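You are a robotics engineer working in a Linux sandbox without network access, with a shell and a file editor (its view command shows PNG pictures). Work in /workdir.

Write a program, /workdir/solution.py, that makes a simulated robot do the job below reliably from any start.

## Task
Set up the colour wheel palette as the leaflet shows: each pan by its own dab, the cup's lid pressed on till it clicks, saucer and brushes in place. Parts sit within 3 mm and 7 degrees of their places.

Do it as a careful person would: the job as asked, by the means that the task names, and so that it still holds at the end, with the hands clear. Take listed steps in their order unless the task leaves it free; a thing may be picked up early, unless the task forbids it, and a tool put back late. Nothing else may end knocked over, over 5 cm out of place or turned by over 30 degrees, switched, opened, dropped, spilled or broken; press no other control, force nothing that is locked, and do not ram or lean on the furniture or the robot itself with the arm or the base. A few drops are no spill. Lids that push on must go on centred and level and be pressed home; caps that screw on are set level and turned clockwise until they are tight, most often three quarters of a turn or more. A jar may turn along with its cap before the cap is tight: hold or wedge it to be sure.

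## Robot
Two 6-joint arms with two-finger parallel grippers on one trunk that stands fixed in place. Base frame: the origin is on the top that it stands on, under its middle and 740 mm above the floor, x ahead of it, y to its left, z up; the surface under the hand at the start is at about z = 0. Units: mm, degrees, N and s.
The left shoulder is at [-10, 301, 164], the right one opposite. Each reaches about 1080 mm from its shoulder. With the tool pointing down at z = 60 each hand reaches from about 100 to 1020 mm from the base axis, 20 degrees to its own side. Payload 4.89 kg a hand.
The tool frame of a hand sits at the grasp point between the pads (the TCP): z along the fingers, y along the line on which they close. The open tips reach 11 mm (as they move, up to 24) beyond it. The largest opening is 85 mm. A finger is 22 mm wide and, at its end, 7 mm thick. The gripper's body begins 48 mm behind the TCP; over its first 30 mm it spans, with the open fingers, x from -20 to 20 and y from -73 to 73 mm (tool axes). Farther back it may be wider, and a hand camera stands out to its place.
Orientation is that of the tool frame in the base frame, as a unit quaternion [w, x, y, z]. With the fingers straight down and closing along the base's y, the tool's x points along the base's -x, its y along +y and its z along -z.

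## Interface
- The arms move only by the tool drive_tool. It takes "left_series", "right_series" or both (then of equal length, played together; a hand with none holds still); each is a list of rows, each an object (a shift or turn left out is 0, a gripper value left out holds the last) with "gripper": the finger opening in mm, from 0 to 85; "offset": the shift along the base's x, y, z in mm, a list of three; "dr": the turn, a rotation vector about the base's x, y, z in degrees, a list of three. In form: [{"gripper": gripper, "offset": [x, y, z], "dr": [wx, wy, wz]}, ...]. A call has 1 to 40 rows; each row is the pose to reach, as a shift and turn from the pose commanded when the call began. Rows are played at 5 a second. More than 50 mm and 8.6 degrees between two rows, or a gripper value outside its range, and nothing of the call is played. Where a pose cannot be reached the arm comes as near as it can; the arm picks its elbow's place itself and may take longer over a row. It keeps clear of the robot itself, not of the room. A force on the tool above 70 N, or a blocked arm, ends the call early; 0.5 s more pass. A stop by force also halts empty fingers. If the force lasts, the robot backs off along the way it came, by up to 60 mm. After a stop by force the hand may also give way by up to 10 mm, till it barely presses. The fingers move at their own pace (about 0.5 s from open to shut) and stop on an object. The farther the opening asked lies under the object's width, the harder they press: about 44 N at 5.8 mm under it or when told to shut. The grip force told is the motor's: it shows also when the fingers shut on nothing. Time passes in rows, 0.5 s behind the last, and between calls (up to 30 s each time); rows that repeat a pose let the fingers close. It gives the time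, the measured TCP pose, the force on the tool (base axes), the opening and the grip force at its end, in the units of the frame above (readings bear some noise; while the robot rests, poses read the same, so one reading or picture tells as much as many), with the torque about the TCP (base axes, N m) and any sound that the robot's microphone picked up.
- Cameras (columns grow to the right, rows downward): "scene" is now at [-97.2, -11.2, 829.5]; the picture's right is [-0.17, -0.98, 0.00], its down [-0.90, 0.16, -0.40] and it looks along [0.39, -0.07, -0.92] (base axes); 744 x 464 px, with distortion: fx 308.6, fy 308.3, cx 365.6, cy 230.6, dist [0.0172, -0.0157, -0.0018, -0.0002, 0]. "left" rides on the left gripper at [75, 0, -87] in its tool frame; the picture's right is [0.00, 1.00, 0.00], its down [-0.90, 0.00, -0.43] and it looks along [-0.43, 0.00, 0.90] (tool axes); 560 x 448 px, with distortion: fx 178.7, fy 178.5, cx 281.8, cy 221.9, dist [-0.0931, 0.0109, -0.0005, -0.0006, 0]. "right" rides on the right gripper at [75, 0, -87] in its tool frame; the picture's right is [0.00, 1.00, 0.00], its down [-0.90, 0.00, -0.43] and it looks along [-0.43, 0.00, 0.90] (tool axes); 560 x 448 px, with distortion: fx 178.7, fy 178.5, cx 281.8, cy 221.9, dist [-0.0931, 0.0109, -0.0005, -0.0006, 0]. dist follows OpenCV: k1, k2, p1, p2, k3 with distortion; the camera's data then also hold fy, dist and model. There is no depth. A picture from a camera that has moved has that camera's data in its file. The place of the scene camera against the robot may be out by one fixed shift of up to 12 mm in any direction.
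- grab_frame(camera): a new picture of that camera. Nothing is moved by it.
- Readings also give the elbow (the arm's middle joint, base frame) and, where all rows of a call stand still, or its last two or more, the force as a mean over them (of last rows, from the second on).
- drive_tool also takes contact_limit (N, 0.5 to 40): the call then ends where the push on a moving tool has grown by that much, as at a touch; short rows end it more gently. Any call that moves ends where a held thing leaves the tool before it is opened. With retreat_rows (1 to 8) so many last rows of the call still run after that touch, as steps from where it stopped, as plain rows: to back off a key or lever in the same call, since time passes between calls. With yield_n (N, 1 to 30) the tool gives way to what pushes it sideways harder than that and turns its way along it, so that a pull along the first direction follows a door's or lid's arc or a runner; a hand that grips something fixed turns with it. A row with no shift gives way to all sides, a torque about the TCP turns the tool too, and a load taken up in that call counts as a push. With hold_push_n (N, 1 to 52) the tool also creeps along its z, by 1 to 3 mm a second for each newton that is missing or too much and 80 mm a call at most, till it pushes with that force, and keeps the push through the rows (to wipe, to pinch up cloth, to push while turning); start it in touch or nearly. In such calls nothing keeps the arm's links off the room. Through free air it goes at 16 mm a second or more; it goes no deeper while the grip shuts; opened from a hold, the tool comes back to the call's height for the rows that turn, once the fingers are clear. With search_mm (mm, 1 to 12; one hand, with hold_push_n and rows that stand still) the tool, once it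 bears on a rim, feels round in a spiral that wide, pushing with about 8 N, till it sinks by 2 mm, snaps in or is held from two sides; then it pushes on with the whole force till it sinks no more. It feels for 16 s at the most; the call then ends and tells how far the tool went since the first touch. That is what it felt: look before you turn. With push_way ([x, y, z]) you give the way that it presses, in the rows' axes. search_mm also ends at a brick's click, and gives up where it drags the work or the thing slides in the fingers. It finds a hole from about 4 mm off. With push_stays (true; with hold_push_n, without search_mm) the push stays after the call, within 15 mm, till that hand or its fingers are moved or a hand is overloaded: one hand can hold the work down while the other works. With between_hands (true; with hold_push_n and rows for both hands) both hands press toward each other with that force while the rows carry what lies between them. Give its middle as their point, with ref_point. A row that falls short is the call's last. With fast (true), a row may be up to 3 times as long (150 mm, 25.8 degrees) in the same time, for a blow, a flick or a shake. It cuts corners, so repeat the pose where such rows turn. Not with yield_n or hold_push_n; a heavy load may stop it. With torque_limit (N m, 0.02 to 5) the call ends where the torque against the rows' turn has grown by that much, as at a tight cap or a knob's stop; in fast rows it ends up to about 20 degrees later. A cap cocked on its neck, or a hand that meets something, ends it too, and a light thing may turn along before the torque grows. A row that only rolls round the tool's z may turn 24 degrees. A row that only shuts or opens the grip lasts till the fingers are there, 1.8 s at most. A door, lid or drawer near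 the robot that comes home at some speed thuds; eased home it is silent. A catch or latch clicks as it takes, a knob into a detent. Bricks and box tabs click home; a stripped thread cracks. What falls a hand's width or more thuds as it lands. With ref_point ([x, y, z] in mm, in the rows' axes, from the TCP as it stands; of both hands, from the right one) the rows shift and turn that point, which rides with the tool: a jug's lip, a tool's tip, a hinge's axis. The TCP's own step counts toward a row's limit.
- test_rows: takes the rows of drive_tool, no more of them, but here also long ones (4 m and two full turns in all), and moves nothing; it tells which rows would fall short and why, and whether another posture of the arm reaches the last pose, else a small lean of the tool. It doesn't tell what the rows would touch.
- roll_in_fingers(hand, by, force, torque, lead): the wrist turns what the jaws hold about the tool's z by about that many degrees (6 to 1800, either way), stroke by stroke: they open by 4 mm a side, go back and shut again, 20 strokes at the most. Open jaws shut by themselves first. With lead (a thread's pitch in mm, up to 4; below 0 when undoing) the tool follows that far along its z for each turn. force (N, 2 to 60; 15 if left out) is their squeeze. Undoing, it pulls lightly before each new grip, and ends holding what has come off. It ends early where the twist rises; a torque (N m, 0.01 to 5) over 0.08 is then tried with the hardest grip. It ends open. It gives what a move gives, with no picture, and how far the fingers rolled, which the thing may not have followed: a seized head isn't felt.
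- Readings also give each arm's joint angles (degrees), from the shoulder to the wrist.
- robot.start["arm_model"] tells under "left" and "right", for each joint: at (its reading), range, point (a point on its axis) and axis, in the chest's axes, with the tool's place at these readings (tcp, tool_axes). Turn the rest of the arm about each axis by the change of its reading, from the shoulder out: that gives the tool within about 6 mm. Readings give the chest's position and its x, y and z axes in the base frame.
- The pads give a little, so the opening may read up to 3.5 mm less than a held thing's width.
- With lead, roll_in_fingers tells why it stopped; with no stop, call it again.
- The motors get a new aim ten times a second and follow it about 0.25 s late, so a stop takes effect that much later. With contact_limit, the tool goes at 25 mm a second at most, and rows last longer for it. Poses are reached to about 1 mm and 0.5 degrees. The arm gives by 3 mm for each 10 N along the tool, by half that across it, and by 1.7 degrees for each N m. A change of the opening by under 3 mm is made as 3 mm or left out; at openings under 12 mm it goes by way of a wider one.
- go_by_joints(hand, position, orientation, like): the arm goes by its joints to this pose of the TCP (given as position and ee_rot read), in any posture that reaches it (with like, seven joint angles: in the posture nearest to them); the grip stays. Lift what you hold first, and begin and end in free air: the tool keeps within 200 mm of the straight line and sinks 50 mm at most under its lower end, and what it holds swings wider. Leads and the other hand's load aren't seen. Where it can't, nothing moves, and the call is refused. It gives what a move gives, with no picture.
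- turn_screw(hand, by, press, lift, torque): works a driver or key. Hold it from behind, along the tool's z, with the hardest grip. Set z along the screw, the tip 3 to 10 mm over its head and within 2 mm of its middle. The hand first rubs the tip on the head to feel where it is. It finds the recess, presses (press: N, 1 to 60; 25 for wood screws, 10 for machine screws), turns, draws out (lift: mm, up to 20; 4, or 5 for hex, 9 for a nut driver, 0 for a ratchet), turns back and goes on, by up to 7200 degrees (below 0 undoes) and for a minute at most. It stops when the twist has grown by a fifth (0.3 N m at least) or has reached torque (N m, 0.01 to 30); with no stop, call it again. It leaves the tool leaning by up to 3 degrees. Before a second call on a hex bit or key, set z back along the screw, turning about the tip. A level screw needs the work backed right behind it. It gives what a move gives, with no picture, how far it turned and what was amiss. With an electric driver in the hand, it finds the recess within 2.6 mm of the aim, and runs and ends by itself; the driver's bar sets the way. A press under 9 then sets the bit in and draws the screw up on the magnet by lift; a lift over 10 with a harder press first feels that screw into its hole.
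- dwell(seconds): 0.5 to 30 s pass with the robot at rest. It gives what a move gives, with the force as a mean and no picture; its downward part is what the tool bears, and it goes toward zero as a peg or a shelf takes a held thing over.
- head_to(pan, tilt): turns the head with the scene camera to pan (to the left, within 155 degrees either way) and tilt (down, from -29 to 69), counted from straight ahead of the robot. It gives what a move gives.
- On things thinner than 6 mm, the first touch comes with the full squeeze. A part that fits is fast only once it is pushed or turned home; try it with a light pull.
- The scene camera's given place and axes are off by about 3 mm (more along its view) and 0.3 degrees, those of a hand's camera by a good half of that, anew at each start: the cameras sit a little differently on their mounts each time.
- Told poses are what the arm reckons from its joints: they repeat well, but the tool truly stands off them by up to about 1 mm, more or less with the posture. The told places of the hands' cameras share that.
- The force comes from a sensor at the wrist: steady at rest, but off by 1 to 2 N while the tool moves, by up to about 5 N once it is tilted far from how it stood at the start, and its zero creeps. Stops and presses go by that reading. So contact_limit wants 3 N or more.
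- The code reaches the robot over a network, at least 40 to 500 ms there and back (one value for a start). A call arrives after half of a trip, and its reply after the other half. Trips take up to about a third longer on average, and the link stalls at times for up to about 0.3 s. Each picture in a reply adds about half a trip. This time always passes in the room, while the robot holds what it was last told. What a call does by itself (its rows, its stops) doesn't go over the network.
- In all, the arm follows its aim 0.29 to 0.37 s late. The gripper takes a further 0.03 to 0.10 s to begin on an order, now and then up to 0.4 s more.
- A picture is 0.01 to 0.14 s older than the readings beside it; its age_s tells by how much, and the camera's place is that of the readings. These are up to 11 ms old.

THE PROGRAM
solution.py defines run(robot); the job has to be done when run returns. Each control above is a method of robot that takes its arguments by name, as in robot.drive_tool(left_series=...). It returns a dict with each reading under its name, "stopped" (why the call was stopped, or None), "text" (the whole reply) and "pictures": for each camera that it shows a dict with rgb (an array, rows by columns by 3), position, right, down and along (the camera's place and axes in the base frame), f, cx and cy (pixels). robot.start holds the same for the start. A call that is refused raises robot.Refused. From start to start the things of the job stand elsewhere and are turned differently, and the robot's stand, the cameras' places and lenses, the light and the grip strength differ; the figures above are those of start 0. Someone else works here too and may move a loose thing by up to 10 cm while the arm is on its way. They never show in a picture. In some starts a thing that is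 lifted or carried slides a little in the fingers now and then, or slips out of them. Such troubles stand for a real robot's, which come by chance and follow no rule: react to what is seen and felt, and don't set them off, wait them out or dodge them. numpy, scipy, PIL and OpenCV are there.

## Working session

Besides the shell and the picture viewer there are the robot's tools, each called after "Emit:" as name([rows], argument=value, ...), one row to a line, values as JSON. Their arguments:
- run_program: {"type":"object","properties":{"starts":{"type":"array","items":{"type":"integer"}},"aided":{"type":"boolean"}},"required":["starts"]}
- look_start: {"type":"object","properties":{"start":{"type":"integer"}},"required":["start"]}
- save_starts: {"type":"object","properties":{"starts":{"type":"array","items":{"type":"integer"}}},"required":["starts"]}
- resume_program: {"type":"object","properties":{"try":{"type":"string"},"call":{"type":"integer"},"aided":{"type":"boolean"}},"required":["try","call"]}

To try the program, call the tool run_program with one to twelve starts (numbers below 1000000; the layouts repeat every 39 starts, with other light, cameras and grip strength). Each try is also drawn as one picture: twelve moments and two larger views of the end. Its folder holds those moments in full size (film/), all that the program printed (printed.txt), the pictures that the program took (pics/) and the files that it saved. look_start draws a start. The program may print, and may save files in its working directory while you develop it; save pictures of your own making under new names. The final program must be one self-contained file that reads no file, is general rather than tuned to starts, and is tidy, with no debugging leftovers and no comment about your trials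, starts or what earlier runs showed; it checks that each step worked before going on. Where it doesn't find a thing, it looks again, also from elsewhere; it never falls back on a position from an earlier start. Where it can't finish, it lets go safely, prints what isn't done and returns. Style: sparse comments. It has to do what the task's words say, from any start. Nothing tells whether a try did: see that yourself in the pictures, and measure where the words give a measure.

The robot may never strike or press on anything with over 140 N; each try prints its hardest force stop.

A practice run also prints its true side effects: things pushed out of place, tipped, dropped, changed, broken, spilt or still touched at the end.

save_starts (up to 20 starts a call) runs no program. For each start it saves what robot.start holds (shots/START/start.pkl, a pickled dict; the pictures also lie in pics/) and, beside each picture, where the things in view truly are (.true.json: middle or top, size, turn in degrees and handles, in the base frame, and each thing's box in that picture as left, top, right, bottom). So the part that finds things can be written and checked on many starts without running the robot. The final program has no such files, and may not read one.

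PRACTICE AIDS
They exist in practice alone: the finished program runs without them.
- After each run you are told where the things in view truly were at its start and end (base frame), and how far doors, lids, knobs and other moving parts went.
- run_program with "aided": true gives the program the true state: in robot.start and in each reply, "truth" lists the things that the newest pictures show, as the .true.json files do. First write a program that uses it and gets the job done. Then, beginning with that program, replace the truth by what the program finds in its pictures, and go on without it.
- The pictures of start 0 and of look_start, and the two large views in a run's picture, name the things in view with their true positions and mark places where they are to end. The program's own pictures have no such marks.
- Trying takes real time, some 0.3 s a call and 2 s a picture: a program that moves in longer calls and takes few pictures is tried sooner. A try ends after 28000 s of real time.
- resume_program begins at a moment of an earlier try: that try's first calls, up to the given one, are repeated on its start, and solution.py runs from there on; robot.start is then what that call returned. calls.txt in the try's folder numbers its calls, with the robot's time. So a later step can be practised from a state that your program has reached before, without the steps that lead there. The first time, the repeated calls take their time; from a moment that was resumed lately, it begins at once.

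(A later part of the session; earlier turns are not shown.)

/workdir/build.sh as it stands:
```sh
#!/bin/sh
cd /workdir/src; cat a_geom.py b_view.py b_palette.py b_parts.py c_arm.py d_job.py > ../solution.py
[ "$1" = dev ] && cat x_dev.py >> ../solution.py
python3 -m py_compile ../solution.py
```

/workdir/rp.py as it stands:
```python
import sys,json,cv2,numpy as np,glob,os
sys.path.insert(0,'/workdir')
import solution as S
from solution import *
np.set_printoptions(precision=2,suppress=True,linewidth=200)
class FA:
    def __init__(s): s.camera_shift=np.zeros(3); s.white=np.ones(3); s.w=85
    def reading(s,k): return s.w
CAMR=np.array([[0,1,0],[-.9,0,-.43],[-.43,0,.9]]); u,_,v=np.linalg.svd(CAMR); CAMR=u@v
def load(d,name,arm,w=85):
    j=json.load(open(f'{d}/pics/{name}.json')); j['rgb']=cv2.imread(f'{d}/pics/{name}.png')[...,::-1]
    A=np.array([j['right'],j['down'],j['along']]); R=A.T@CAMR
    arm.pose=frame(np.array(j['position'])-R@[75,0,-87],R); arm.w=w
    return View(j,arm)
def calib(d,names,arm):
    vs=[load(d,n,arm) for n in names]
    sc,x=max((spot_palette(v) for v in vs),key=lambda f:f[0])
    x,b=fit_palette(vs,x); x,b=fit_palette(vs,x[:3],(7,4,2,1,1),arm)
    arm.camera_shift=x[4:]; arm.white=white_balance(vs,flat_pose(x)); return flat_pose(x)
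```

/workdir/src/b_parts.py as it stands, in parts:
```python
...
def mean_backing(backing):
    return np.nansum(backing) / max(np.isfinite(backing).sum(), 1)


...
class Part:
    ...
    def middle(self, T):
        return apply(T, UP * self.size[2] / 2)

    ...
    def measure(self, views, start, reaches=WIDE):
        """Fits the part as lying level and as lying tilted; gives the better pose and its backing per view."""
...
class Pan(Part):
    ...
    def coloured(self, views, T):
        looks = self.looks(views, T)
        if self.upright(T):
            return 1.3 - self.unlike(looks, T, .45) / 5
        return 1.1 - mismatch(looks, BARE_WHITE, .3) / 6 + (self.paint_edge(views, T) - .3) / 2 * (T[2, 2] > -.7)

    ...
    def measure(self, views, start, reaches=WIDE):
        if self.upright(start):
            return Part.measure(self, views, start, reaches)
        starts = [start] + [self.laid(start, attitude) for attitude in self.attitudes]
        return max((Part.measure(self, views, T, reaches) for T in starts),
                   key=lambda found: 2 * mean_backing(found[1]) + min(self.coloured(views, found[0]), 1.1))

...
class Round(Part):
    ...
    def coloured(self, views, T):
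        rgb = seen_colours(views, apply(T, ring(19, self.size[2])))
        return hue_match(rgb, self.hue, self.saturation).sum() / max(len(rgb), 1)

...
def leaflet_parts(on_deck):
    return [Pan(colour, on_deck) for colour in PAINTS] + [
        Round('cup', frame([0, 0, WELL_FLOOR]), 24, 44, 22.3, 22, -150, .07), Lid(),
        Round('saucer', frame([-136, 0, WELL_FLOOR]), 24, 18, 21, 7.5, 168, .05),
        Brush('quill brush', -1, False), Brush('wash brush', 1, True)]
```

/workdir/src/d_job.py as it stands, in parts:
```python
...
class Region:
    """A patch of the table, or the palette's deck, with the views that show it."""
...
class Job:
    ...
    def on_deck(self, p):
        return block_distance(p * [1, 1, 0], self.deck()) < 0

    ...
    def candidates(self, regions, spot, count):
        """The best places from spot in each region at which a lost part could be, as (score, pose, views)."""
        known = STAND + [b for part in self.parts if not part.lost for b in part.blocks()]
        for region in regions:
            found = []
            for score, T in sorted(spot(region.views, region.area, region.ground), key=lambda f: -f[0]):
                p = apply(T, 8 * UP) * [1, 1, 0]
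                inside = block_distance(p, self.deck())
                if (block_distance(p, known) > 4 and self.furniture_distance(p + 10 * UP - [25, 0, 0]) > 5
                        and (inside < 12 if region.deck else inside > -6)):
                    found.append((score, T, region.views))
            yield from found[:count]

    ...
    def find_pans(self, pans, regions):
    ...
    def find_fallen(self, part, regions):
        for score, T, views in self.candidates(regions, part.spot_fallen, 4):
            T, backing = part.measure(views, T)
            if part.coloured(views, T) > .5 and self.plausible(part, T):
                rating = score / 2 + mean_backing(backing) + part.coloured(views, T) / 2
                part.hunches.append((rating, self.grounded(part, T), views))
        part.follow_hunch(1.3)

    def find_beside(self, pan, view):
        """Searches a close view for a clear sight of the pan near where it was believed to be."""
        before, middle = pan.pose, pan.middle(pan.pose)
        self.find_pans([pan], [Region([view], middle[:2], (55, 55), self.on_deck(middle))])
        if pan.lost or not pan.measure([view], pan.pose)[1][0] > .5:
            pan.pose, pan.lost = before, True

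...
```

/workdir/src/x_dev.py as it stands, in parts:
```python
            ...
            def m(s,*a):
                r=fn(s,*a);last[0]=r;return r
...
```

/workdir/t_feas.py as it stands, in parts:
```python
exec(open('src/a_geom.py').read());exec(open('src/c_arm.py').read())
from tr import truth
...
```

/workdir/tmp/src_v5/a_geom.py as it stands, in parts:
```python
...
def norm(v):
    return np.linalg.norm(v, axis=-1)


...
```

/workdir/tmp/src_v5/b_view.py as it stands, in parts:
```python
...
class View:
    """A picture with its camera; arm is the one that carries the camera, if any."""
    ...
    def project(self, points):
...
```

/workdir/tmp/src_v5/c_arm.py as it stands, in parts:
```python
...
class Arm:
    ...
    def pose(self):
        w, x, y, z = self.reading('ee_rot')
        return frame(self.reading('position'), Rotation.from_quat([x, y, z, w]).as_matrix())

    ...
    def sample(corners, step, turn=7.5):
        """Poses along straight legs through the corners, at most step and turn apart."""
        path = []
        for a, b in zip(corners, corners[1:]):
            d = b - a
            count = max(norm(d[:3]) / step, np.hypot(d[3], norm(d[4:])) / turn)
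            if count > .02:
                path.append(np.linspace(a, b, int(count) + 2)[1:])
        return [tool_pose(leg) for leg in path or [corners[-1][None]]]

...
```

Emit:
run_program(starts=[201,207,214,222], aided=true)

```text
start 201: the program ran to its end; ended at 865 s after 589 calls; force stops 0; side effects: none; picture: runs/053_start201/film.png
truly, at the start (base frame, mm): colour wheel palette middle [300.0, -10.0, 18.0], turned 98.0 degrees; blue paint pan middle [236.0, 339.0, 14.0], turned -71.0 degrees; orange paint pan middle [217.0, 280.0, 14.0], turned 2.0 degrees; black paint pan middle [243.0, 231.0, 14.0], turned -94.0 degrees; green paint pan middle [287.0, 348.0, 14.0], turned -13.0 degrees; pink paint pan middle [287.0, 280.0, 14.0], turned -1.0 degrees; grey paint pan middle [287.0, 212.0, 14.0], turned 4.0 degrees; red paint pan middle [190.0, -253.0, 14.0], turned 26.0 degrees; teal paint pan middle [236.0, -324.0, 14.0], turned -118.0 degrees; brown paint pan middle [243.0, -380.0, 14.0], turned -67.0 degrees; yellow paint pan middle [270.0, -247.0, 14.0], turned 127.0 degrees; purple paint pan middle [308.0, -324.0, 14.0], turned -54.0 degrees; beige paint pan middle [284.0, -438.0, 11.0], turned -38.0 degrees; wash brush middle [362.0, -332.0, 76.0], turned -90.0 degrees; quill brush middle [362.0, -394.0, 76.0], turned -90.0 degrees; water cup middle [372.0, 202.0, 28.0], turned -72.0 degrees
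truly, at the end (base frame, mm): colour wheel palette middle [299.0, -10.0, 18.0], turned 98.0 degrees; orange paint pan middle [230.0, 29.0, 17.0], turned -22.0 degrees; black paint pan middle [243.0, 232.0, 14.0], turned -96.0 degrees; green paint pan middle [287.0, 348.0, 14.0], turned -13.0 degrees; pink paint pan middle [288.0, 73.0, 17.0], turned -82.0 degrees; grey paint pan middle [240.0, -43.0, 17.0], turned 38.0 degrees; red paint pan middle [253.0, 58.0, 17.0], turned 127.0 degrees; teal paint pan middle [236.0, -324.0, 14.0], turned -118.0 degrees; brown paint pan middle [243.0, -380.0, 14.0], turned -67.0 degrees; yellow paint pan middle [226.0, -8.0, 17.0], turned -172.0 degrees; purple paint pan middle [308.0, -324.0, 14.0], turned -54.0 degrees; beige paint pan middle [342.0, -56.0, 17.0], turned 128.0 degrees; wash brush middle [362.0, -332.0, 76.0], turned -90.0 degrees; quill brush middle [362.0, -394.0, 76.0], turned -90.0 degrees; water cup middle [372.0, 202.0, 28.0], turned -72.0 degrees; glazed saucer middle [362.0, -226.0, 15.0], turned -27.0 degrees
red pan: stopped on the way: DROPPED
orange pan: stopped on the way: DROPPED
yellow pan: stopped on the way: DROPPED
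pink pan: stopped on the way: DROPPED
pink pan: stopped while lifting
beige pan: stopped on the way: DROPPED
beige pan: the grip missed (38.7 mm)
grey pan: stopped on the way: DROPPED
Everything is in its place.

start 207: the program ran to its end; ended at 786 s after 518 calls; force stops 0; side effects: none; picture: runs/053_start207/film.png
truly, at the start (base frame, mm): colour wheel palette middle [310.0, -110.0, 18.0], turned 99.0 degrees; blue paint pan middle [201.0, 274.0, 14.0], turned 42.0 degrees; orange paint pan middle [217.0, 180.0, 14.0], turned 2.0 degrees; black paint pan middle [217.0, 112.0, 14.0], turned 12.0 degrees; green paint pan middle [265.0, 292.0, 12.0], turned 10.0 degrees; pink paint pan middle [287.0, 180.0, 14.0], turned -1.0 degrees; grey paint pan middle [287.0, 112.0, 14.0], turned 4.0 degrees; red paint pan middle [186.0, -360.0, 14.0], turned 132.0 degrees; teal paint pan middle [232.0, -438.0, 14.0], turned 158.0 degrees; brown paint pan middle [175.0, -535.0, 8.0], turned -21.0 degrees; yellow paint pan middle [286.0, -318.0, 14.0], turned 138.0 degrees; purple paint pan middle [305.0, -414.0, 14.0], turned -8.0 degrees; beige paint pan middle [313.0, -521.0, 14.0], turned -58.0 degrees; wash brush middle [362.0, -432.0, 76.0], turned -90.0 degrees; quill brush middle [362.0, -494.0, 76.0], turned -90.0 degrees; water cup middle [372.0, 122.0, 28.0], turned 16.0 degrees
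truly, at the end (base frame, mm): colour wheel palette middle [307.0, -113.0, 18.0], turned 101.0 degrees; blue paint pan middle [201.0, 274.0, 14.0], turned 42.0 degrees; orange paint pan middle [237.0, -79.0, 17.0], turned -18.0 degrees; black paint pan middle [217.0, 112.0, 14.0], turned 12.0 degrees; green paint pan middle [265.0, 292.0, 12.0], turned 9.0 degrees; pink paint pan middle [291.0, -31.0, 17.0], turned -79.0 degrees; grey paint pan middle [251.0, -150.0, 17.0], turned -138.0 degrees; red paint pan middle [258.0, -48.0, 17.0], turned 131.0 degrees; teal paint pan middle [232.0, -438.0, 14.0], turned 158.0 degrees; brown paint pan middle [175.0, -535.0, 8.0], turned -21.0 degrees; yellow paint pan middle [235.0, -116.0, 17.0], turned -169.0 degrees; purple paint pan middle [305.0, -414.0, 14.0], turned -8.0 degrees; beige paint pan middle [353.0, -156.0, 17.0], turned 132.0 degrees; wash brush middle [362.0, -432.0, 76.0], turned -90.0 degrees; quill brush middle [362.0, -494.0, 76.0], turned -90.0 degrees; water cup middle [372.0, 122.0, 28.0], turned 16.0 degrees
red pan: stopped on the way: DROPPED
orange pan: stopped on the way: DROPPED
yellow pan: stopped on the way: DROPPED
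pink pan: stopped on the way: DROPPED
beige pan: stopped on the way: DROPPED
grey pan: stopped on the way: DROPPED
Everything is in its place.

start 214: the program ran to its end; ended at 795 s after 520 calls; force stops 0; side effects: none; picture: runs/053_start214/film.png
truly, at the start (base frame, mm): colour wheel palette middle [233.0, -28.0, 18.0], turned 4.0 degrees; blue paint pan middle [211.0, 273.0, 14.0], turned 33.0 degrees; orange paint pan middle [171.0, 225.0, 11.0], turned -96.0 degrees; black paint pan middle [175.0, 167.0, 13.0], turned -145.0 degrees; green paint pan middle [299.0, 286.0, 14.0], turned 155.0 degrees; pink paint pan middle [269.0, 216.0, 14.0], turned -80.0 degrees; grey paint pan middle [287.0, 162.0, 14.0], turned 4.0 degrees; red paint pan middle [166.0, -279.0, 11.0], turned 86.0 degrees; teal paint pan middle [197.0, -382.0, 14.0], turned -24.0 degrees; brown paint pan middle [220.0, -471.0, 14.0], turned 66.0 degrees; yellow paint pan middle [283.0, -270.0, 14.0], turned 44.0 degrees; purple paint pan middle [278.0, -353.0, 14.0], turned 147.0 degrees; beige paint pan middle [388.0, -487.0, 11.0], turned -19.0 degrees; wash brush middle [362.0, -382.0, 76.0], turned -90.0 degrees; quill brush middle [362.0, -444.0, 76.0], turned -90.0 degrees; water cup middle [362.0, 162.0, 28.0], turned -90.0 degrees
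truly, at the end (base frame, mm): colour wheel palette middle [233.0, -28.0, 18.0], turned 4.0 degrees; blue paint pan middle [211.0, 273.0, 14.0], turned 33.0 degrees; orange paint pan middle [276.0, 38.0, 17.0], turned 65.0 degrees; black paint pan middle [175.0, 167.0, 12.0], turned -145.0 degrees; green paint pan middle [299.0, 286.0, 14.0], turned 155.0 degrees; pink paint pan middle [316.0, -22.0, 17.0], turned 4.0 degrees; grey paint pan middle [204.0, 32.0, 17.0], turned 124.0 degrees; red paint pan middle [305.0, 13.0, 17.0], turned -146.0 degrees; teal paint pan middle [197.0, -382.0, 14.0], turned -24.0 degrees; brown paint pan middle [220.0, -471.0, 14.0], turned 66.0 degrees; yellow paint pan middle [240.0, 45.0, 17.0], turned -86.0 degrees; purple paint pan middle [278.0, -353.0, 14.0], turned 147.0 degrees; beige paint pan middle [185.0, -67.0, 17.0], turned -146.0 degrees; wash brush middle [362.0, -382.0, 76.0], turned -90.0 degrees; quill brush middle [362.0, -444.0, 76.0], turned -90.0 degrees; water cup middle [367.0, 192.0, 28.0], turned -93.0 degrees
red pan: stopped on the way: DROPPED
orange pan: stopped on the way: DROPPED
orange pan: move refused: row 1 steps farther than a row can; nothing moved
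yellow pan: stopped on the way: DROPPED
pink pan: stopped on the way: DROPPED
beige pan: stopped on the way: DROPPED
grey pan: stopped on the way: DROPPED
Everything is in its place.

start 222: the program ran to its end; ended at 1807 s after 970 calls; force stops 0; side effects: none; picture: runs/053_start222/film.png
truly, at the start (base frame, mm): colour wheel palette middle [302.0, -20.0, 18.0], turned -90.0 degrees; blue paint pan middle [212.0, 394.0, 14.0], turned 140.0 degrees; orange paint pan middle [212.0, 294.0, 14.0], turned -5.0 degrees; black paint pan middle [181.0, 205.0, 14.0], turned -53.0 degrees; green paint pan middle [330.0, 319.0, 14.0], turned 88.0 degrees; pink paint pan middle [282.0, 285.0, 14.0], turned -8.0 degrees; grey paint pan middle [251.0, 211.0, 14.0], turned 69.0 degrees; red paint pan middle [184.0, -244.0, 14.0], turned 19.0 degrees; teal paint pan middle [189.0, -298.0, 14.0], turned 178.0 degrees; brown paint pan middle [179.0, -421.0, 14.0], turned -150.0 degrees; yellow paint pan middle [244.0, -211.0, 13.0], turned -160.0 degrees; purple paint pan middle [287.0, -320.0, 14.0], turned -9.0 degrees; beige paint pan middle [326.0, -438.0, 11.0], turned 171.0 degrees; wash brush middle [362.0, -332.0, 76.0], turned -90.0 degrees; quill brush middle [362.0, -394.0, 76.0], turned -90.0 degrees; water cup middle [367.0, 186.0, 28.0], turned -99.0 degrees
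truly, at the end (base frame, mm): colour wheel palette middle [302.0, -21.0, 18.0], turned -90.0 degrees; blue paint pan middle [212.0, 396.0, 14.0], turned 141.0 degrees; orange paint pan middle [364.0, -69.0, 17.0], turned -30.0 degrees; black paint pan middle [181.0, 205.0, 14.0], turned -53.0 degrees; green paint pan middle [330.0, 319.0, 14.0], turned 88.0 degrees; pink paint pan middle [302.0, -105.0, 17.0], turned -91.0 degrees; grey paint pan middle [365.0, 4.0, 17.0], turned 29.0 degrees; red paint pan middle [337.0, -95.0, 17.0], turned -61.0 degrees; teal paint pan middle [189.0, -298.0, 14.0], turned 178.0 degrees; brown paint pan middle [179.0, -421.0, 14.0], turned -150.0 degrees; yellow paint pan middle [374.0, -33.0, 17.0], turned -180.0 degrees; purple paint pan middle [287.0, -320.0, 14.0], turned -9.0 degrees; beige paint pan middle [267.0, 30.0, 17.0], turned -60.0 degrees; wash brush middle [362.0, -332.0, 76.0], turned -90.0 degrees; quill brush middle [362.0, -394.0, 76.0], turned -90.0 degrees; water cup middle [367.0, 186.0, 28.0], turned -99.0 degrees
red pan: stopped on the way: DROPPED
red pan: it is not where it was
red pan: it is not where it was
red pan: it is not where it was
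red pan: it is not where it was
red pan: it is not where it was
red pan: it is not where it was
orange pan: stopped on the way: DROPPED
yellow pan: stopped on the way: DROPPED
yellow pan: it is not where it was
pink pan: stopped on the way: DROPPED
beige pan: stopped on the way: DROPPED
grey pan: stopped on the way: DROPPED
grey pan: it is not where it was
grey pan: it is not where it was
grey pan: it is not where it was
grey pan: the fingers met something
Everything is in its place.
```

```bash
cd /workdir && ./build.sh; grep -B14 -A8 "refused" runs/053_start214/log.txt | sed "s/lost \[.*\]/lost../" | cut -c1-200; echo ------; grep -v "SEATED\|?seat\|contact_limit" runs/053_start222/log.txt | sed "s/\[array.*lost/lost/" | cut -c1-200
```

```text
 261.0    #150 {'contact_limit': 6} z 32.9 F [-0.6, -0.1, 0.4] o 33.6 None []
 265.6   picked 22.0 17.4 [-0.3 -0.4 32.9]
 273.6   in hand [ 1.1  0.5 33.1] [302.5  12.8  44.1] t1 err [ 0.5 -1.2  0.1] y-0 truetilt 0 pal [245.  -27.5   3.6]
 276.3    #160 {'contact_limit': 4} z 42.4 F [-0.2, -0.2, 1.0] o 22.0  row 10 :  []
 279.0   home [-0.2  0.1  0.3]
 280.4    #162 {'contact_limit': 15} z 70.4 F [-0.6, -0.2, -0.4] o 29.3 None []
 284.7   EXAM ok red pan [0.4 0.1 0.1] [305.4  12.7  17.1] t0 err [ 0.4 -0.3  0.1] y-1 truetilt 0 [80. 92.] 1.13
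 298.9   obs [170.  223.7  11.2] t23 err [-1.  -1.3  0.2] y0 truetilt 21 b [83. 87. 77.] c 1.17
 302.5 reach #176 orange pan left [ 168.1  224.6   34.6 -186.2   -0.3   13. ] slant 36 34.0 True
 302.5   obs [169.9 223.9  11.5] t23 err [-1.1 -1.1  0.5] y-0 truetilt 21 b [76. 80.] c 1.24
 304.2    #179 {'contact_limit': 6} z 34.6 F [0.0, 0.1, 0.1] o 46.4 None []
 308.6   picked 34.0 18.2 [12.2 -0.1 28.5]
 310.1    #183 {} z 117.9 F [-3.5, 1.7, -2.4] o 29.3 DROPPED []
 316.8 !! insert orange pan stopped on the way: DROPPED
 324.0 !! overlook  move refused: row 1 steps farther than a row can; nothing moved
 345.0 survey [243.5 -27.9   3.8] [array([-0.4,  0.7, -3.5]), array([-2.7,  0.2, -1.7])] lost.. 
      grey pan [286.9 163.1  19.3] t0 err [-0.1  1.1  5.3] y-1 truetilt 0 
      cup [363.5 153.   27.6] t24 err [ 1.5 -9.  -0.4] y0 truetilt 0
 352.8   obs [ 98.7 285.5   7.9] t0 err [-0.3 -0.5 -0.1] y0 truetilt 0 b [nan 82. 76.] c 1.07
 359.4 reach #210 orange pan left [103.9 280.7  33.4 137.4  21.7  23.5] slant 32 22.0 True
 359.4   obs [ 98.9 285.2   8.6] t0 err [-0.1 -0.8  0.6] y-1 truetilt 0 b [77. 74.] c 1.13
 361.9    #214 {'contact_limit': 6} z 33.8 F [0.0, -0.2, -1.2] o 34.0 None []
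 366.4   picked 22.0 17.8 [12.  -0.3 31.7]
------
  48.5 survey [302.1 -31.7 -90.1] lost []
  60.2   obs [ 184.4 -243.7   15.7] t0 err [0.4 0.3 1.7] y-1 truetilt 0 b [78. 88. 91.] c 1.24
  63.7 reach #43 red pan right [ 183.4 -240.5   38.8  -71.8  -15.2   -5. ] slant 16 34.0 True
  63.7   obs [ 183.8 -243.8   13.6] t0 err [-0.2  0.2 -0.4] y-1 truetilt 0 b [90. 81.] c 1.08
  69.5   picked 34.0 19.6 [ 4.9 -0.2 31.2]
  71.1    #50 {} z 137.6 F [-0.3, 0.6, 0.6] o 30.0 DROPPED []
  76.3 !! insert red pan stopped on the way: DROPPED
  98.9 survey [301.6 -32.1 -90.1] lost ['red pan']
 148.4 survey [301.9 -32.3 -90.1] lost [] 
      red pan [ 137.2 -154.2    9.1] t0 err [ 3.2 -2.2 -7.9] y-12 truetilt 90
 158.3 !! observe red pan it is not where it was
 182.8 survey [301.6 -32.2 -90.2] lost ['red pan']
 231.9 survey [301.8 -32.6 -90.1] lost [] 
      red pan [ 138.7 -154.4    9.5] t11 err [ 4.7 -2.4 -7.5] y-13 truetilt 90
 244.7 !! observe red pan it is not where it was
 268.8 survey [301.7 -31.7 -90.1] lost ['red pan']
 318.3 survey [301.9 -32.5 -90.1] lost [] 
      red pan [325.8  78.5  12.5] t180 err [191.8 230.5  -4.5] y-13 truetilt 90
 349.0 !! observe red pan it is not where it was
 376.0 survey [300.8 -31.3 -90. ] lost ['red pan']
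 422.5 survey [302.  -32.6 -90.1] lost [] 
      red pan [321.1  76.8  12.1] t154 err [187.1 228.8  -4.9] y-40 truetilt 90
 454.6 !! observe red pan it is not where it was
 482.7 survey [300.6 -31.3 -90. ] lost ['red pan']
 529.9 survey [301.6 -32.3 -90. ] lost ['red pan']
 578.7 survey [301.9 -31.7 -90.2] lost [] 
      red pan [ 138.9 -152.2   25.1] t90 err [ 4.9 -0.2  8.1] y11 truetilt 90
 602.6 !! observe red pan it is not where it was
 626.9 survey [301.6 -31.9 -90.1] lost ['red pan']
 674.1 survey [301.5 -32.3 -90.2] lost [] 
      red pan [ 137.  -154.2    9. ] t0 err [ 3.  -2.2 -8. ] y-13 truetilt 90
 682.9 !! observe red pan it is not where it was
 690.5   obs [210.4 294.4  13. ] t0 err [-1.6  0.4 -1. ] y-0 truetilt 0 b [85. 83. 91.] c 1.24
 694.2 reach #337 orange pan left [210.  290.1  36.2  84.8  19.9  -1.8] slant 20 34.0 True
 694.2   obs [210.7 294.   14. ] t4 err [-1.3 -0.   0. ] y-0 truetilt 0 b [91. 91.] c 1.16
 700.5   picked 34.0 18.7 [ 6.8  0.4 31.4]
 702.0    #345 {} z 117.6 F [1.7, 0.1, -3.0] o 29.2 DROPPED []
 707.9 !! insert orange pan stopped on the way: DROPPED
 731.1 survey [300.6 -31.1 -90. ] lost ['red pan']
 747.3   obs [241.4 255.   13.4] t0 err [-1.6 -0.  -0.6] y0 truetilt 0 b [81. 77. 84.] c 1.22
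 750.6 reach #369 orange pan left [241.1 253.3  35.9  81.1   7.9  -1.3] slant 8 34.0 True
 750.6   obs [241.3 254.5  13.7] t5 err [-1.7 -0.5 -0.3] y0 truetilt 0 b [86. 86.] c 1.17
 756.0   picked 34.0 19.5 [ 2.9 -0.1 30.9]
 759.2   in hand [ 3.   0.2 31.1] [362.6 -66.9  45. ] t1 err [-0.4 -0.9 -1. ] y-0 truetilt 5 pal [300.7 -32.  -90.1]
 764.8   home [ 0.8 -0.2  0.4]
 769.7   EXAM ok orange pan [-0.2  0.6  0.1] [362.8 -67.3  17.1] t0 err [-1.2 -0.3  0.1] y-0 truetilt 0 [88. 90.] 0.94
 775.3   obs [ 244.  -211.9   14.7] t27 err [-0.  -0.9  1.7] y1 truetilt 23 b [78. 84. 70.] c 1.13
 778.5 reach #396 yellow pan right [ 245.3 -204.4   36.8  -68.1  -11.7    6.1] slant 16 34.0 True
 778.5   obs [ 242.9 -209.5   13.2] t13 err [-1.1  1.5  0.2] y1 truetilt 23 b [68. 76.] c 0.95
 779.9 reach #400 yellow pan right [ 246.3 -205.6   36.1  -68.8   -9.7    8.3] slant 0 34.0 True
 779.9   obs [ 243.1 -209.5   13.3] t12 err [-0.9  1.5  0.3] y1 truetilt 23 b [66. 75. 69.] c 0.97
 786.3   picked 34.0 18.7 [-0.2 -0.4 31.9]
 787.3    #408 {} z 131.9 F [-2.9, 0.6, 2.0] o 29.2 DROPPED []
 793.5 !! insert yellow pan stopped on the way: DROPPED
 816.5 survey [301.4 -32.2 -90.1] lost ['yellow pan'] 
      red pan [ 224.7 -174.6   17.1] t90 err [ 90.7 -22.6   0.1] y14 truetilt 90
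 874.4 survey [301.6 -32.6 -90.1] lost [] 
      red pan [ 224.7 -174.6   17.1] t90 err [ 90.7 -22.6   0.1] y14 truetilt 90 
      yellow pan [ 136.3 -155.4   22.5] t101 err [-86.7  16.6  11.5] y-27 truetilt 90
 899.0   obs [ 134.2 -152.1   16.8] t90 err [-88.8  19.9   5.8] y-8 truetilt 90 b [66. nan 71.] c 0.85
 904.6 reach #454 yellow pan right [ 142.3 -158.1   32.1  -36.4   29.1   39.4] slant 41 22.0 False
 904.6   obs [ 131.3 -149.9   16.5] t90 err [-91.7  22.1   5.5] y32 truetilt 90 b [75. 84.] c 0.73
 916.8 reach #459 yellow pan right [ 120.2 -145.5   27.6  158.8  -23.1  -59.7] slant 30 22.0 False
 916.8   obs [ 131.2 -149.8   16.5] t90 err [-91.8  22.2   5.5] y-14 truetilt 90 b [80. 85. 82.] c 0.8
 919.6 reach #463 yellow pan right [ 120.  -145.4   27.6  158.6  -23.4  -59.7] slant 30 22.0 False
 919.6   obs [ 131.2 -149.8   16.5] t90 err [-91.8  22.2   5.5] y-18 truetilt 90 b [80. 85. 82. 81.] c 0.82
 926.5   picked 24.4 31.3 [-1.5  2.1 21.9]
 957.5   aside done
 968.0 !! observe yellow pan it is not where it was
 993.5 survey [301.5 -32.2 -90. ] lost [] 
      red pan [ 489.3 -473.8   11.9] t180 err [-3.7  3.2  3.9] y-0 truetilt 180 
      yellow pan [ 223.9 -177.7   24.5] t90 err [ 0.9 -5.7 13.5] y-51 truetilt 90
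1023.1   obs [ 223.3 -171.7   10.5] t90 err [ 0.3  0.3 -0.5] y-1 truetilt 90 b [15. nan 75.] c 0.95
1028.0 reach #503 yellow pan right [ 224.3 -169.5   32.3 -114.6  -10.     4.6] slant 79 34.0 False
1028.0   obs [ 223.3 -171.6   10.5] t90 err [ 0.3  0.4 -0.5] y-0 truetilt 90 b [61. 33.] c 1.24
1034.0   picked 34.0 19.8 [-5.7 -0.2 24. ]
1048.6   aside done
1051.6   obs [ 540.5 -426.     8.1] t0 err [0.5 0.  0.1] y-0 truetilt 0 b [83.] c 1.18
1054.7 reach #519 yellow pan right [ 540.5 -426.    32.4  -30.1   -0.    -0.1] slant 0 22.0 True
1054.7   obs [ 540.1 -425.9    7.5] t0 err [ 0.1  0.1 -0.5] y0 truetilt 0 b [85. 80.] c 0.98
1060.1   picked 22.1 19.7 [ 0.3 -0.5 33.1]
1066.4   in hand [ 0.3  0.  33.2] [374.2 -32.   44.5] t1 err [ 0.2 -1.  -0.5] y1 truetilt 0 pal [302.3 -31.4 -90.1]
1071.2    #532 {'hold_push_n': 8, 'search_mm': 4, 'push_way': [0, 0, -1]} z 41.5 F [0.3, -0.5, 0.9] o 22.1  row 2 : it sank and bears again, or is held from two sides ['the right tool went since the f
1076.8   home [ 0.4 -1.8 -0.7]
1085.6   EXAM ok yellow pan [ 0.5 -0.5  0. ] [374.5 -33.   17. ] t0 err [0.5 0.  0. ] y0 truetilt 0 [53. 87.] 1.21
1090.4   obs [280.3 285.6  14.2] t0 err [-1.7  0.6  0.2] y-1 truetilt 0 b [63. 68. 77.] c 1.21
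1094.1 reach #547 pink pan left [280.3 285.6  35.6  81.4   0.    0. ] slant 0 34.0 True
1094.1   obs [280.3 285.5  13.9] t0 err [-1.7  0.5 -0.1] y-1 truetilt 0 b [75. 71.] c 1.24
1099.5   picked 34.0 19.3 [-0.5  0.1 29.4]
1100.6    #554 {} z 104.6 F [-4.1, 1.0, -2.9] o 29.2 DROPPED []
1106.5 !! insert pink pan stopped on the way: DROPPED
1131.2 survey [300.7 -32.1 -90.3] lost [] 
      red pan [ 489.3 -473.8   11.9] t180 err [-3.7  3.2  3.9] y-0 truetilt 180
1138.5   obs [275.1 230.   13.9] t0 err [-0.9 -0.  -0.1] y-0 truetilt 0 b [55. 59. 82.] c 1.22
1142.1 reach #579 pink pan left [274.5 228.4  40.   65.9   7.3  -3.2] slant 8 34.0 True
1142.1   obs [275.1 230.   14. ] t0 err [-0.9  0.  -0. ] y-0 truetilt 0 b [81. 79.] c 1.12
1148.6   picked 34.0 19.3 [ 2.5  0.5 34.2]
1151.8   in hand [ 2.8 -0.  34.3] [ 299.8 -104.6   44.4] t1 err [-1.2  0.4 -0.6] y-0 truetilt 1 pal [301.2 -32.6 -90.4]
1155.9   home [ 0.3 -0.3 -0.3]
1160.9   EXAM ok pink pan [ 0.3 -0.4  0. ] [ 301.  -104.8   17. ] t0 err [-1.   0.2  0. ] y1 truetilt 0 [75. 74.] 1.13
1168.7   obs [ 325.7 -438.8   11.1] t17 err [-0.3 -0.8  0.1] y-0 truetilt 18 b [72. 54. 68.] c 1.25
1180.0 reach #607 beige pan right [ 325.7 -443.8   33.2   80.5    9.3    0.6] slant 8 34.0 True
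1180.0   obs [ 325.5 -438.8   10.9] t18 err [-0.5 -0.8 -0.1] y2 truetilt 18 b [61. 66.] c 1.25
1185.4   picked 34.4 19.6 [-2.3 -0.3 30.6]
1187.1    #614 {} z 229.3 F [-1.7, -6.3, -1.2] o 29.2 DROPPED []
1193.0 !! insert beige pan stopped on the way: DROPPED
1215.8 survey [301.8 -32.8 -90.4] lost [] 
      red pan [ 489.5 -474.    11.4] t180 err [-3.5  3.   3.4] y-1 truetilt 180
1244.6   obs [ 366.2 -464.3    7.8] t180 err [-0.8  0.7 -0.2] y0 truetilt 180 b [15.  4. 49.] c 0.92
1250.3 reach #638 beige pan right [ 376.1 -469.7   27.5  -28.8   30.7   56.1] slant 116 34.0 False
1250.3   obs [ 366.7 -464.5    7.5] t180 err [-0.3  0.5 -0.5] y0 truetilt 180 b [46. 74.] c 0.88
1256.1   picked 34.0 19.2 [-5.8 -0.6 14.9]
1270.8   aside done
1279.1   obs [ 538.7 -425.1   11.5] t90 err [-0.3 -0.1  0.5] y0 truetilt 90 b [45.] c 1.21
1282.0 reach #655 beige pan right [ 541.1 -425.    33.4 -178.9   -0.3   11. ] slant 79 34.0 False
1282.0   obs [ 538.7 -424.7   10.5] t90 err [-0.3  0.3 -0.5] y0 truetilt 90 b [44. 66.] c 1.04
1289.0   picked 34.0 19.0 [-6.2  0.1 23.2]
1301.0   aside done
1304.0   obs [ 539.4 -429.3    8.7] t0 err [-0.6 -0.3  0.7] y-1 truetilt 0 b [70.] c 1.23
1306.9 reach #672 beige pan right [ 539.4 -429.3   31.   -30.6    0.    -0. ] slant 0 22.0 True
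1306.9   obs [ 539.7 -428.4    8.1] t0 err [-0.3  0.6  0.1] y-0 truetilt 0 b [42. 74.] c 1.01
1312.3   picked 22.1 19.6 [-0.3 -0.  30.5]
1318.0   in hand [-0.6  0.6 30.5] [266.5  30.3  45.4] t0 err [0.5 0.3 0.4] y-0 truetilt 0 pal [302.8 -32.6 -90.4]
1323.8    #686 {'hold_push_n': 8, 'search_mm': 4, 'push_way': [0, 0, -1]} z 39.7 F [-0.1, 0.6, 0.9] o 22.1  row 2 : it sank and bears again, or is held from two sides ['the right tool went since the f
1329.2   home [ 0.2 -0.3  0.2]
1334.6   EXAM ok beige pan [ 0.2 -0.5 -0.2] [267.1  29.8  16.8] t0 err [ 0.1 -0.2 -0.2] y0 truetilt 0 [61. 81.] 1.21
1347.3   obs [249.2 209.6  13.9] t0 err [-1.8 -0.4 -0.1] y-0 truetilt 0 b [64. 54. 78.] c 1.19
1352.6 reach #702 grey pan left [ 249.2  209.6   36.2 -111.2    0.    -0. ] slant 0 22.0 True
1352.6   obs [249.2 209.4  14.3] t0 err [-1.8 -0.6  0.3] y0 truetilt 0 b [77. 72.] c 1.25
1358.9   picked 22.1 19.7 [ 0.2 -0.4 30.9]
1359.9    #710 {} z 105.2 F [1.8, -0.5, -3.2] o 17.2 DROPPED []
1365.8 !! insert grey pan stopped on the way: DROPPED
1392.0 survey [300.7 -31.8 -90.3] lost [] 
      red pan [ 489.5 -474.    11.4] t180 err [-3.5  3.   3.4] y-1 truetilt 180 
      grey pan [ 301.1 -153.6   19.1] t10 err [  42.1 -316.6   10.1] y28 truetilt 175
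1399.3 !! observe grey pan it is not where it was
1424.7 survey [301.8 -32.7 -90.4] lost [] 
      red pan [ 488.8 -473.5   12.6] t180 err [-4.2  3.5  4.6] y0 truetilt 180 
      grey pan [ 384.1 -412.1    8.6] t0 err [ 125.1 -575.1   -0.4] y-62 truetilt 175
1444.3 !! observe grey pan it is not where it was
1472.0 survey [301.6 -32.6 -90.5] lost ['grey pan'] 
      red pan [ 489.6 -474.2   11.4] t180 err [-3.4  2.8  3.4] y-0 truetilt 180
1529.2 survey [301.7 -33.  -90.3] lost [] 
      red pan [ 489.6 -474.2   11.4] t180 err [-3.4  2.8  3.4] y-0 truetilt 180 
      grey pan [277.6  78.2  13.1] t7 err [ 18.6 -84.8   4.1] y-13 truetilt 175
1540.2 !! observe grey pan it is not where it was
1563.0 survey [300.7 -32.3 -90.3] lost [] 
      red pan [ 489.6 -474.2   11.4] t180 err [-3.4  2.8  3.4] y-0 truetilt 180
1587.1   obs [257.1 162.    9.6] t180 err [-1.9 -1.   0.6] y0 truetilt 175 b [24.  1. 47.] c 1.02
1593.8 reach #819 grey pan left [ 251.4  151.4   28.2 -117.9   56.6  -30. ] slant 116 22.0 False
1593.8   obs [257.1 161.9   8.7] t180 err [-1.9 -1.1 -0.3] y0 truetilt 175 b [31. 30.] c 0.82
1599.7   picked 22.1 19.5 [-4.1 -0.1 15.6]
1614.9   aside done
1618.2   obs [490.5 355.1  17.8] t90 err [-1.5  0.1  0.8] y-4 truetilt 90 b [80.] c 1.13
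1622.3 reach #835 grey pan left [ 480.6  349.6   30.4 -150.9   28.7  -51.5] slant 31 22.0 False
1622.3   obs [490.4 355.   17.1] t90 err [-1.6  0.   0.1] y13 truetilt 90 b [83. 74.] c 1.15
1626.4 !! pick grey pan the fingers met something
1633.0   obs [490.4 355.   17. ] t90 err [-1.6  0.  -0. ] y78 truetilt 90 b [85. 75. 67.] c 1.08
1637.5 reach #845 grey pan left [ 476.9  347.4   31.  -150.5   26.6  -47. ] slant 36 22.0 False
1637.5   obs [490.4 355.   16.8] t90 err [-1.6 -0.  -0.2] y51 truetilt 90 b [66. 70.] c 1.13
1645.0   picked 22.1 19.2 [ 2.2 -0.3 27. ]
1657.9   aside done
1668.8   obs [ 492.2 -476.3    7.5] t180 err [-0.8  0.7 -0.5] y-0 truetilt 180 b [12. 38. 49.] c 0.98
1674.6 reach #866 red pan right [ 492.  -487.6   27.2  -91.1   64.    -1.3] slant 116 34.0 False
1674.6   obs [ 492.2 -476.6    7.5] t180 err [-0.8  0.4 -0.5] y-0 truetilt 180 b [47. 73.] c 0.94
1680.4   picked 34.0 19.4 [-5.1  0.1 15. ]
1693.7   aside done
1696.3   obs [ 490.5 -425.6   11.6] t90 err [-0.5 -0.6  0.6] y0 truetilt 90 b [53.] c 1.01
1699.6 reach #882 red pan right [ 485.4 -425.6   33.8 -179.9   -0.   -23.9] slant 66 34.0 False
1699.6   obs [ 489.5 -425.2   10.5] t90 err [-1.5 -0.2 -0.5] y0 truetilt 90 b [37. 79.] c 1.08
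1705.6   picked 34.0 19.3 [ 1.9 -0.9 25.6]
1724.5   aside done
1735.3   obs [ 491.1 -428.8    9.2] t6 err [0.1 0.2 1.2] y1 truetilt 0 b [89.] c 1.06
1747.0 reach #901 red pan right [ 487.3 -427.2   35.   121.    -7.1  -10.4] slant 8 34.0 True
1747.0   obs [ 490.4 -428.7    8.5] t0 err [-0.6  0.3  0.5] y-1 truetilt 0 b [85. 90.] c 1.15
1748.5 reach #905 red pan right [ 489.5 -427.1   33.   119.5   -7.    -3.9] slant 8 34.0 True
1748.5   obs [ 490.4 -428.7    8.4] t0 err [-0.6  0.3  0.4] y-0 truetilt 0 b [85. 90. 90.] c 1.17
1753.9   picked 34.0 19.5 [-2.5 -0.3 32.2]
1758.4   in hand [-2.6  0.5 32.5] [336.1 -94.3  43.9] t1 err [ 0.1  0.7 -0.1] y0 truetilt 0 pal [302.1 -31.7 -90.3]
1764.3   home [ 0.3 -0.1  0.3]
1770.4   EXAM ok red pan [-0.4  0.2 -0. ] [337.4 -94.4  17. ] t0 err [ 0.4  0.6 -0. ] y0 truetilt 0 [89. 93.] 1.18
1777.2   obs [489.  354.2   8.3] t0 err [-1.   0.2  0.3] y-0 truetilt 0 b [75.] c 1.2
1781.8 reach #933 grey pan left [489.9 352.6  34.3 -60.    7.    4. ] slant 8 34.0 True
1781.8   obs [488.9 353.5   7.5] t0 err [-1.1 -0.5 -0.5] y-0 truetilt 0 b [74. 75.] c 1.27
1787.2   picked 34.0 19.2 [-2.2 -0.7 33.7]
1792.1   in hand [-1.9 -0.9 33.8] [364.2   3.7  44.4] t0 err [-0.8 -0.3 -0.6] y0 truetilt 0 pal [301.  -32.5 -90.3]
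1796.5   home [ 0.1  0.  -0.5]
1802.6   EXAM ok grey pan [-0.1  0.6 -0.4] [363.5   3.7  16.6] t0 err [-1.5 -0.3 -0.4] y-0 truetilt 0 [55. 82.] 1.16
1806.5 FINAL off blue pan [238.5 -68.2  17. ] t0 err [  26.5 -464.2    3. ] y69 truetilt 0
1806.5 FINAL off purple pan [264.7 -94.7  17. ] t0 err [-22.3 225.3   3. ] y69 truetilt 0
1806.5 FINAL off green pan [238.9   3.8  17. ] t0 err [ -91.1 -315.2    3. ] y62 truetilt 0
1806.5 FINAL off teal pan [229.  -32.1  17. ] t0 err [ 40.  265.9   3. ] y2 truetilt 0
1806.5 FINAL off black pan [337.4  29.7  17. ] t0 err [ 156.4 -175.3    3. ] y-67 truetilt 0
1806.5 FINAL off brown pan [301.4  39.5  17. ] t0 err [122.4 460.5   3. ] y60 truetilt 19
1806.5 FINAL off cup [301.  -32.5  31. ] t0 err [ -66.  -218.5    3. ] y0 truetilt 0
1806.5 FINAL off quill brush [ 267.3 -155.9   79. ] t0 err [-94.7 238.1   3. ] y0 truetilt 0
1806.5 FINAL off wash brush [ 333.5 -156.3   79. ] t0 err [-28.5 175.7   3. ] y0 truetilt 0
1806.5 END 952 465.235676349
```

```bash
cd /workdir && python3 - <<'EOF'
p='src/c_arm.py'; s=open(p).read()
s=s.replace("""            count = max(norm(d[:3]) / step, np.hypot(d[3], norm(d[4:])) / turn)
""","""            lean = max(norm(a[4:]), norm(b[4:]))
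            count = max(norm(d[:3]) / step, np.hypot(d[3], norm(d[4:])) * (1 + lean / 300) / turn)
""")
open(p,'w').write(s)
EOF
./build.sh; cat > t_222.py <<'EOF'
from rp import *
import pickle,warnings,time
warnings.simplefilter('ignore')
LOG=pickle.load(open('runs/053_start222/log.pkl','rb'));tiles=[]
for e in LOG:
    if e['tag']!='look_across red pan' or not 55<e['n']<330: continue
    v=View.__new__(View);v.__dict__.update(e['view']);v.rgb=v.rgb.astype(np.float32);a=FA();a.camera_shift,a.white=e['shift'],e['white'];v.arm=a
    j=Job.__new__(Job);j.parts=leaflet_parts(j.on_deck);j.palette=e['palette'];j.middle_y=j.palette[1,3]
    for p in j.parts: p.pose=e['poses'][p.name];p.lost=p.pose is None
    p=j.parts[0];p.lost=True;m=p.middle(p.pose);print(e['n'],m,e['truth']['red paint pan']['centre'])
    reg=[Region([v],m[:2],(55,55),False)]
    for score,T,vs in j.candidates(reg,p.spot_fallen,4):
        T2,b=p.measure(vs,T)
        print('  ',round(score,2),p.middle(T),'->',p.middle(T2),T2[:3,2],T2[2,0].round(2),b,round(p.coloured(vs,T2),2),round(score/2+mean_backing(b)+p.coloured(vs,T2)/2,2))
    x,y=v.project(m[None])[0].round().astype(int)
    tiles.append(cv2.resize(e['view']['rgb'][y-50:y+50,x-50:x+50,::-1],(230,230),interpolation=cv2.INTER_CUBIC))
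cv2.imwrite('tmp/m.png',np.hstack(tiles))
EOF
python3 t_222.py
```

```text
92 [ 137.25 -154.24    9.11] [134.0, -152.0, 17.0]
   0.55 [ 136.28 -151.78   21.  ] -> [ 135.35 -149.66   21.14] [ 0.76 -0.62 -0.16] -0.98 [0.82] 1.09 1.63
   0.25 [ 128.78 -153.03   15.  ] -> [ 133.79 -149.76   21.04] [-0.78  0.63  0.  ] -1.0 [0.66] 0.7 1.14
   0.21 [ 128.5  -150.49   12.  ] -> [ 132.04 -147.27   21.16] [-0.77  0.62  0.16] -0.99 [0.82] 0.7 1.27
   0.13 [ 184.25 -116.74   15.  ] -> [ 181.21 -119.48   12.  ] [ 0.  0. -1.] 0.0 [0.11] 0.51 0.43
134 [ 138.66 -154.41    9.5 ] [134.0, -152.0, 17.0]
   0.56 [ 135.2 -153.2   21. ] -> [ 134.64 -149.23   21.05] [ 0.75 -0.63 -0.18] 0.98 [0.84] 1.13 1.68
   0.37 [ 127.7 -153.2   15. ] -> [ 126.9  -149.04   15.18] [ 0.72 -0.59 -0.36] 0.29 [0.61] 1.19 1.39
   0.25 [ 127.41 -146.91   12.  ] -> [ 137.38 -154.71   21.  ] [-0.49  0.32 -0.81] -0.58 [0.67] 1.01 1.3
   0.11 [ 180.26 -107.44   21.  ] -> [ 176.79 -108.83   12.01] [-0.  0. -1.] -0.0 [0.11] 0.43 0.38
177 [325.77  78.52  12.52] [134.0, -152.0, 17.0]
   0.49 [329.81  78.56  21.  ] -> [329.01  79.15  21.01] [ 0.51  0.86 -0.  ] -1.0 [0.36] 0.83 1.02
   0.42 [328.31  76.31  15.  ] -> [329.34  79.74  20.99] [ 0.43  0.9  -0.  ] 1.0 [0.37] 0.84 0.99
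   0.4 [283.9   71.59  15.  ] -> [283.84  66.9   21.  ] [-0.87  0.5  -0.  ] -1.0 [0.34] 0.84 0.96
   0.29 [325.77  72.27  12.  ] -> [324.48  73.23  14.93] [-0.44 -0.9  -0.  ] 0.0 [0.36] 0.82 0.92
220 [321.12  76.81  12.14] [134.0, -152.0, 17.0]
   0.35 [338.9   76.84  21.  ] -> [337.14  77.59  21.05] [ 0.56  0.83 -0.  ] 1.0 [0.4] 0.67 0.92
   0.32 [355.87  58.54  15.  ] -> [362.67  67.96  14.98] [-0.14 -0.7  -0.7 ] -0.24 [0.59] 0.25 0.87
   0.24 [327.37  73.06  12.  ] -> [329.69  72.71  12.01] [ 0.1  -0.2  -0.97] -0.22 [0.45] 0.83 0.98
   0.23 [361.81  61.19  21.  ] -> [359.62  61.34  21.02] [-0.5  -0.87  0.  ] 1.0 [0.54] 0.43 0.87
285 [ 138.93 -152.17   25.14] [134.0, -152.0, 17.0]
   0.56 [ 130.46 -149.71   21.  ] -> [ 131.83 -150.06   21.12] [ 0.79 -0.61  0.  ] 1.0 [0.82] 0.95 1.57
   0.52 [ 178.03 -201.64   21.  ] -> [ 171.9  -196.76   21.01] [-0.01  1.    0.  ] 1.0 [0.53] 0.86 1.22
   0.39 [ 132.68 -149.67   12.  ] -> [ 127.29 -142.     21.  ] [-0.61 -0.8  -0.01] -0.88 [0.74] 0.82 1.35
   0.27 [ 136.71 -150.96   15.  ] -> [ 131.83 -150.05   21.11] [ 0.79 -0.61  0.  ] 1.0 [0.81] 0.95 1.42
327 [ 137.01 -154.24    9.05] [134.0, -152.0, 17.0]
   0.53 [ 136.04 -151.78   21.  ] -> [ 135.18 -149.66   21.15] [ 0.77 -0.62 -0.16] -0.98 [0.81] 1.07 1.61
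   0.26 [ 128.54 -153.03   15.  ] -> [ 133.61 -149.76   21.04] [-0.78  0.62  0.  ] -1.0 [0.65] 0.68 1.12
   0.25 [ 128.26 -150.49   12.  ] -> [ 131.78 -147.23   21.17] [-0.77  0.62  0.16] -0.98 [0.82] 0.68 1.28
   0.13 [ 185.26 -116.74   15.  ] -> [ 183.69 -118.88   11.99] [-0. -0. -1.] -0.0 [0.08] 0.52 0.4
```

View /workdir/tmp/m.png

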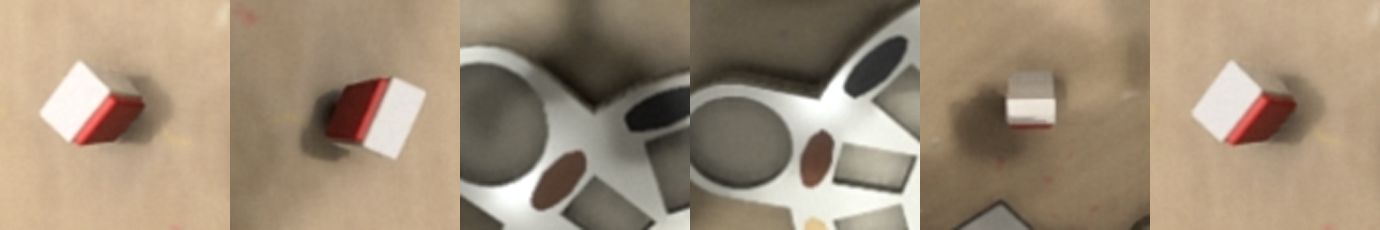

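```bash
cd /workdir && python3 - <<'EOF'
p='src/d_job.py'; s=open(p).read()
s=s.replace("""        self.find_pans([pan], [Region([view], middle[:2], (55, 55), self.on_deck(middle))])
""","""        regions = [Region([view], middle[:2], (55, 55), self.on_deck(middle))]
        self.find_pans([pan], regions)
        if pan.lost:
            self.find_fallen(pan, regions)
""")
s=s.replace("(inside < 12 if region.deck else inside > -6)","(inside < 12 if region.deck else inside > 4)")
open(p,'w').write(s)
EOF
./build.sh; cat >> t_222.py <<'EOF'
for e in LOG:
    if e['tag']!='look_across red pan' or not 55<e['n']<330: continue
    v=View.__new__(View);v.__dict__.update(e['view']);v.rgb=v.rgb.astype(np.float32);a=FA();a.camera_shift,a.white=e['shift'],e['white'];v.arm=a
    j=Job.__new__(Job);j.parts=leaflet_parts(j.on_deck);j.palette=e['palette'];j.middle_y=j.palette[1,3]
    for p in j.parts: p.pose=e['poses'][p.name];p.lost=p.pose is None
    p=j.parts[0];p.lost=True;j.find_beside(p,v);print('BESIDE',e['n'],p.lost,p.middle(p.pose),p.pose[2,:3])
EOF
python3 t_222.py | grep BESIDE; time python3 t_beside.py
```

```text
BESIDE 92 False [ 135.35 -149.66   21.14] [-0.98  0.06 -0.16]
BESIDE 134 False [ 134.64 -149.23   21.05] [ 0.98 -0.11 -0.18]
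BESIDE 177 True [325.77  78.52  12.52] [ 0.  0. -1.]
BESIDE 220 True [321.12  76.81  12.14] [-0.02 -0.44 -0.9 ]
BESIDE 285 False [ 131.83 -150.06   21.12] [1. 0. 0.]
BESIDE 327 False [ 135.18 -149.66   21.15] [-0.98  0.06 -0.16]
Counter({('neg', 'none'): 155, ('pos', 'ok'): 107, ('pos', 'lost'): 8, ('neg', 'FALSE'): 5, ('pos', 'WRONG'): 5})
Counter({('neg', 'brown pan', 'FALSE'): 3, ('neg', 'black pan', 'FALSE'): 1, ('pos', 'green pan', 'WRONG'): 1, ('neg', 'grey pan', 'FALSE'): 1, ('pos', 'red pan', 'WRONG'): 1, ('pos', 'orange pan', 'lost'): 1, ('pos', 'yellow pan', 'lost'): 1, ('pos', 'blue pan', 'lost'): 1, ('pos', 'purple pan', 'lost'): 1, ('pos', 'pink pan', 'WRONG'): 1, ('pos', 'green pan', 'lost'): 1, ('pos', 'teal pan', 'lost'): 1, ('pos', 'grey pan', 'WRONG'): 1, ('pos', 'brown pan', 'lost'): 1, ('pos', 'black pan', 'lost'): 1, ('pos', 'beige pan', 'WRONG'): 1})
real	3m41.625s
user	6m54.837s
sys	0m1.362s
```

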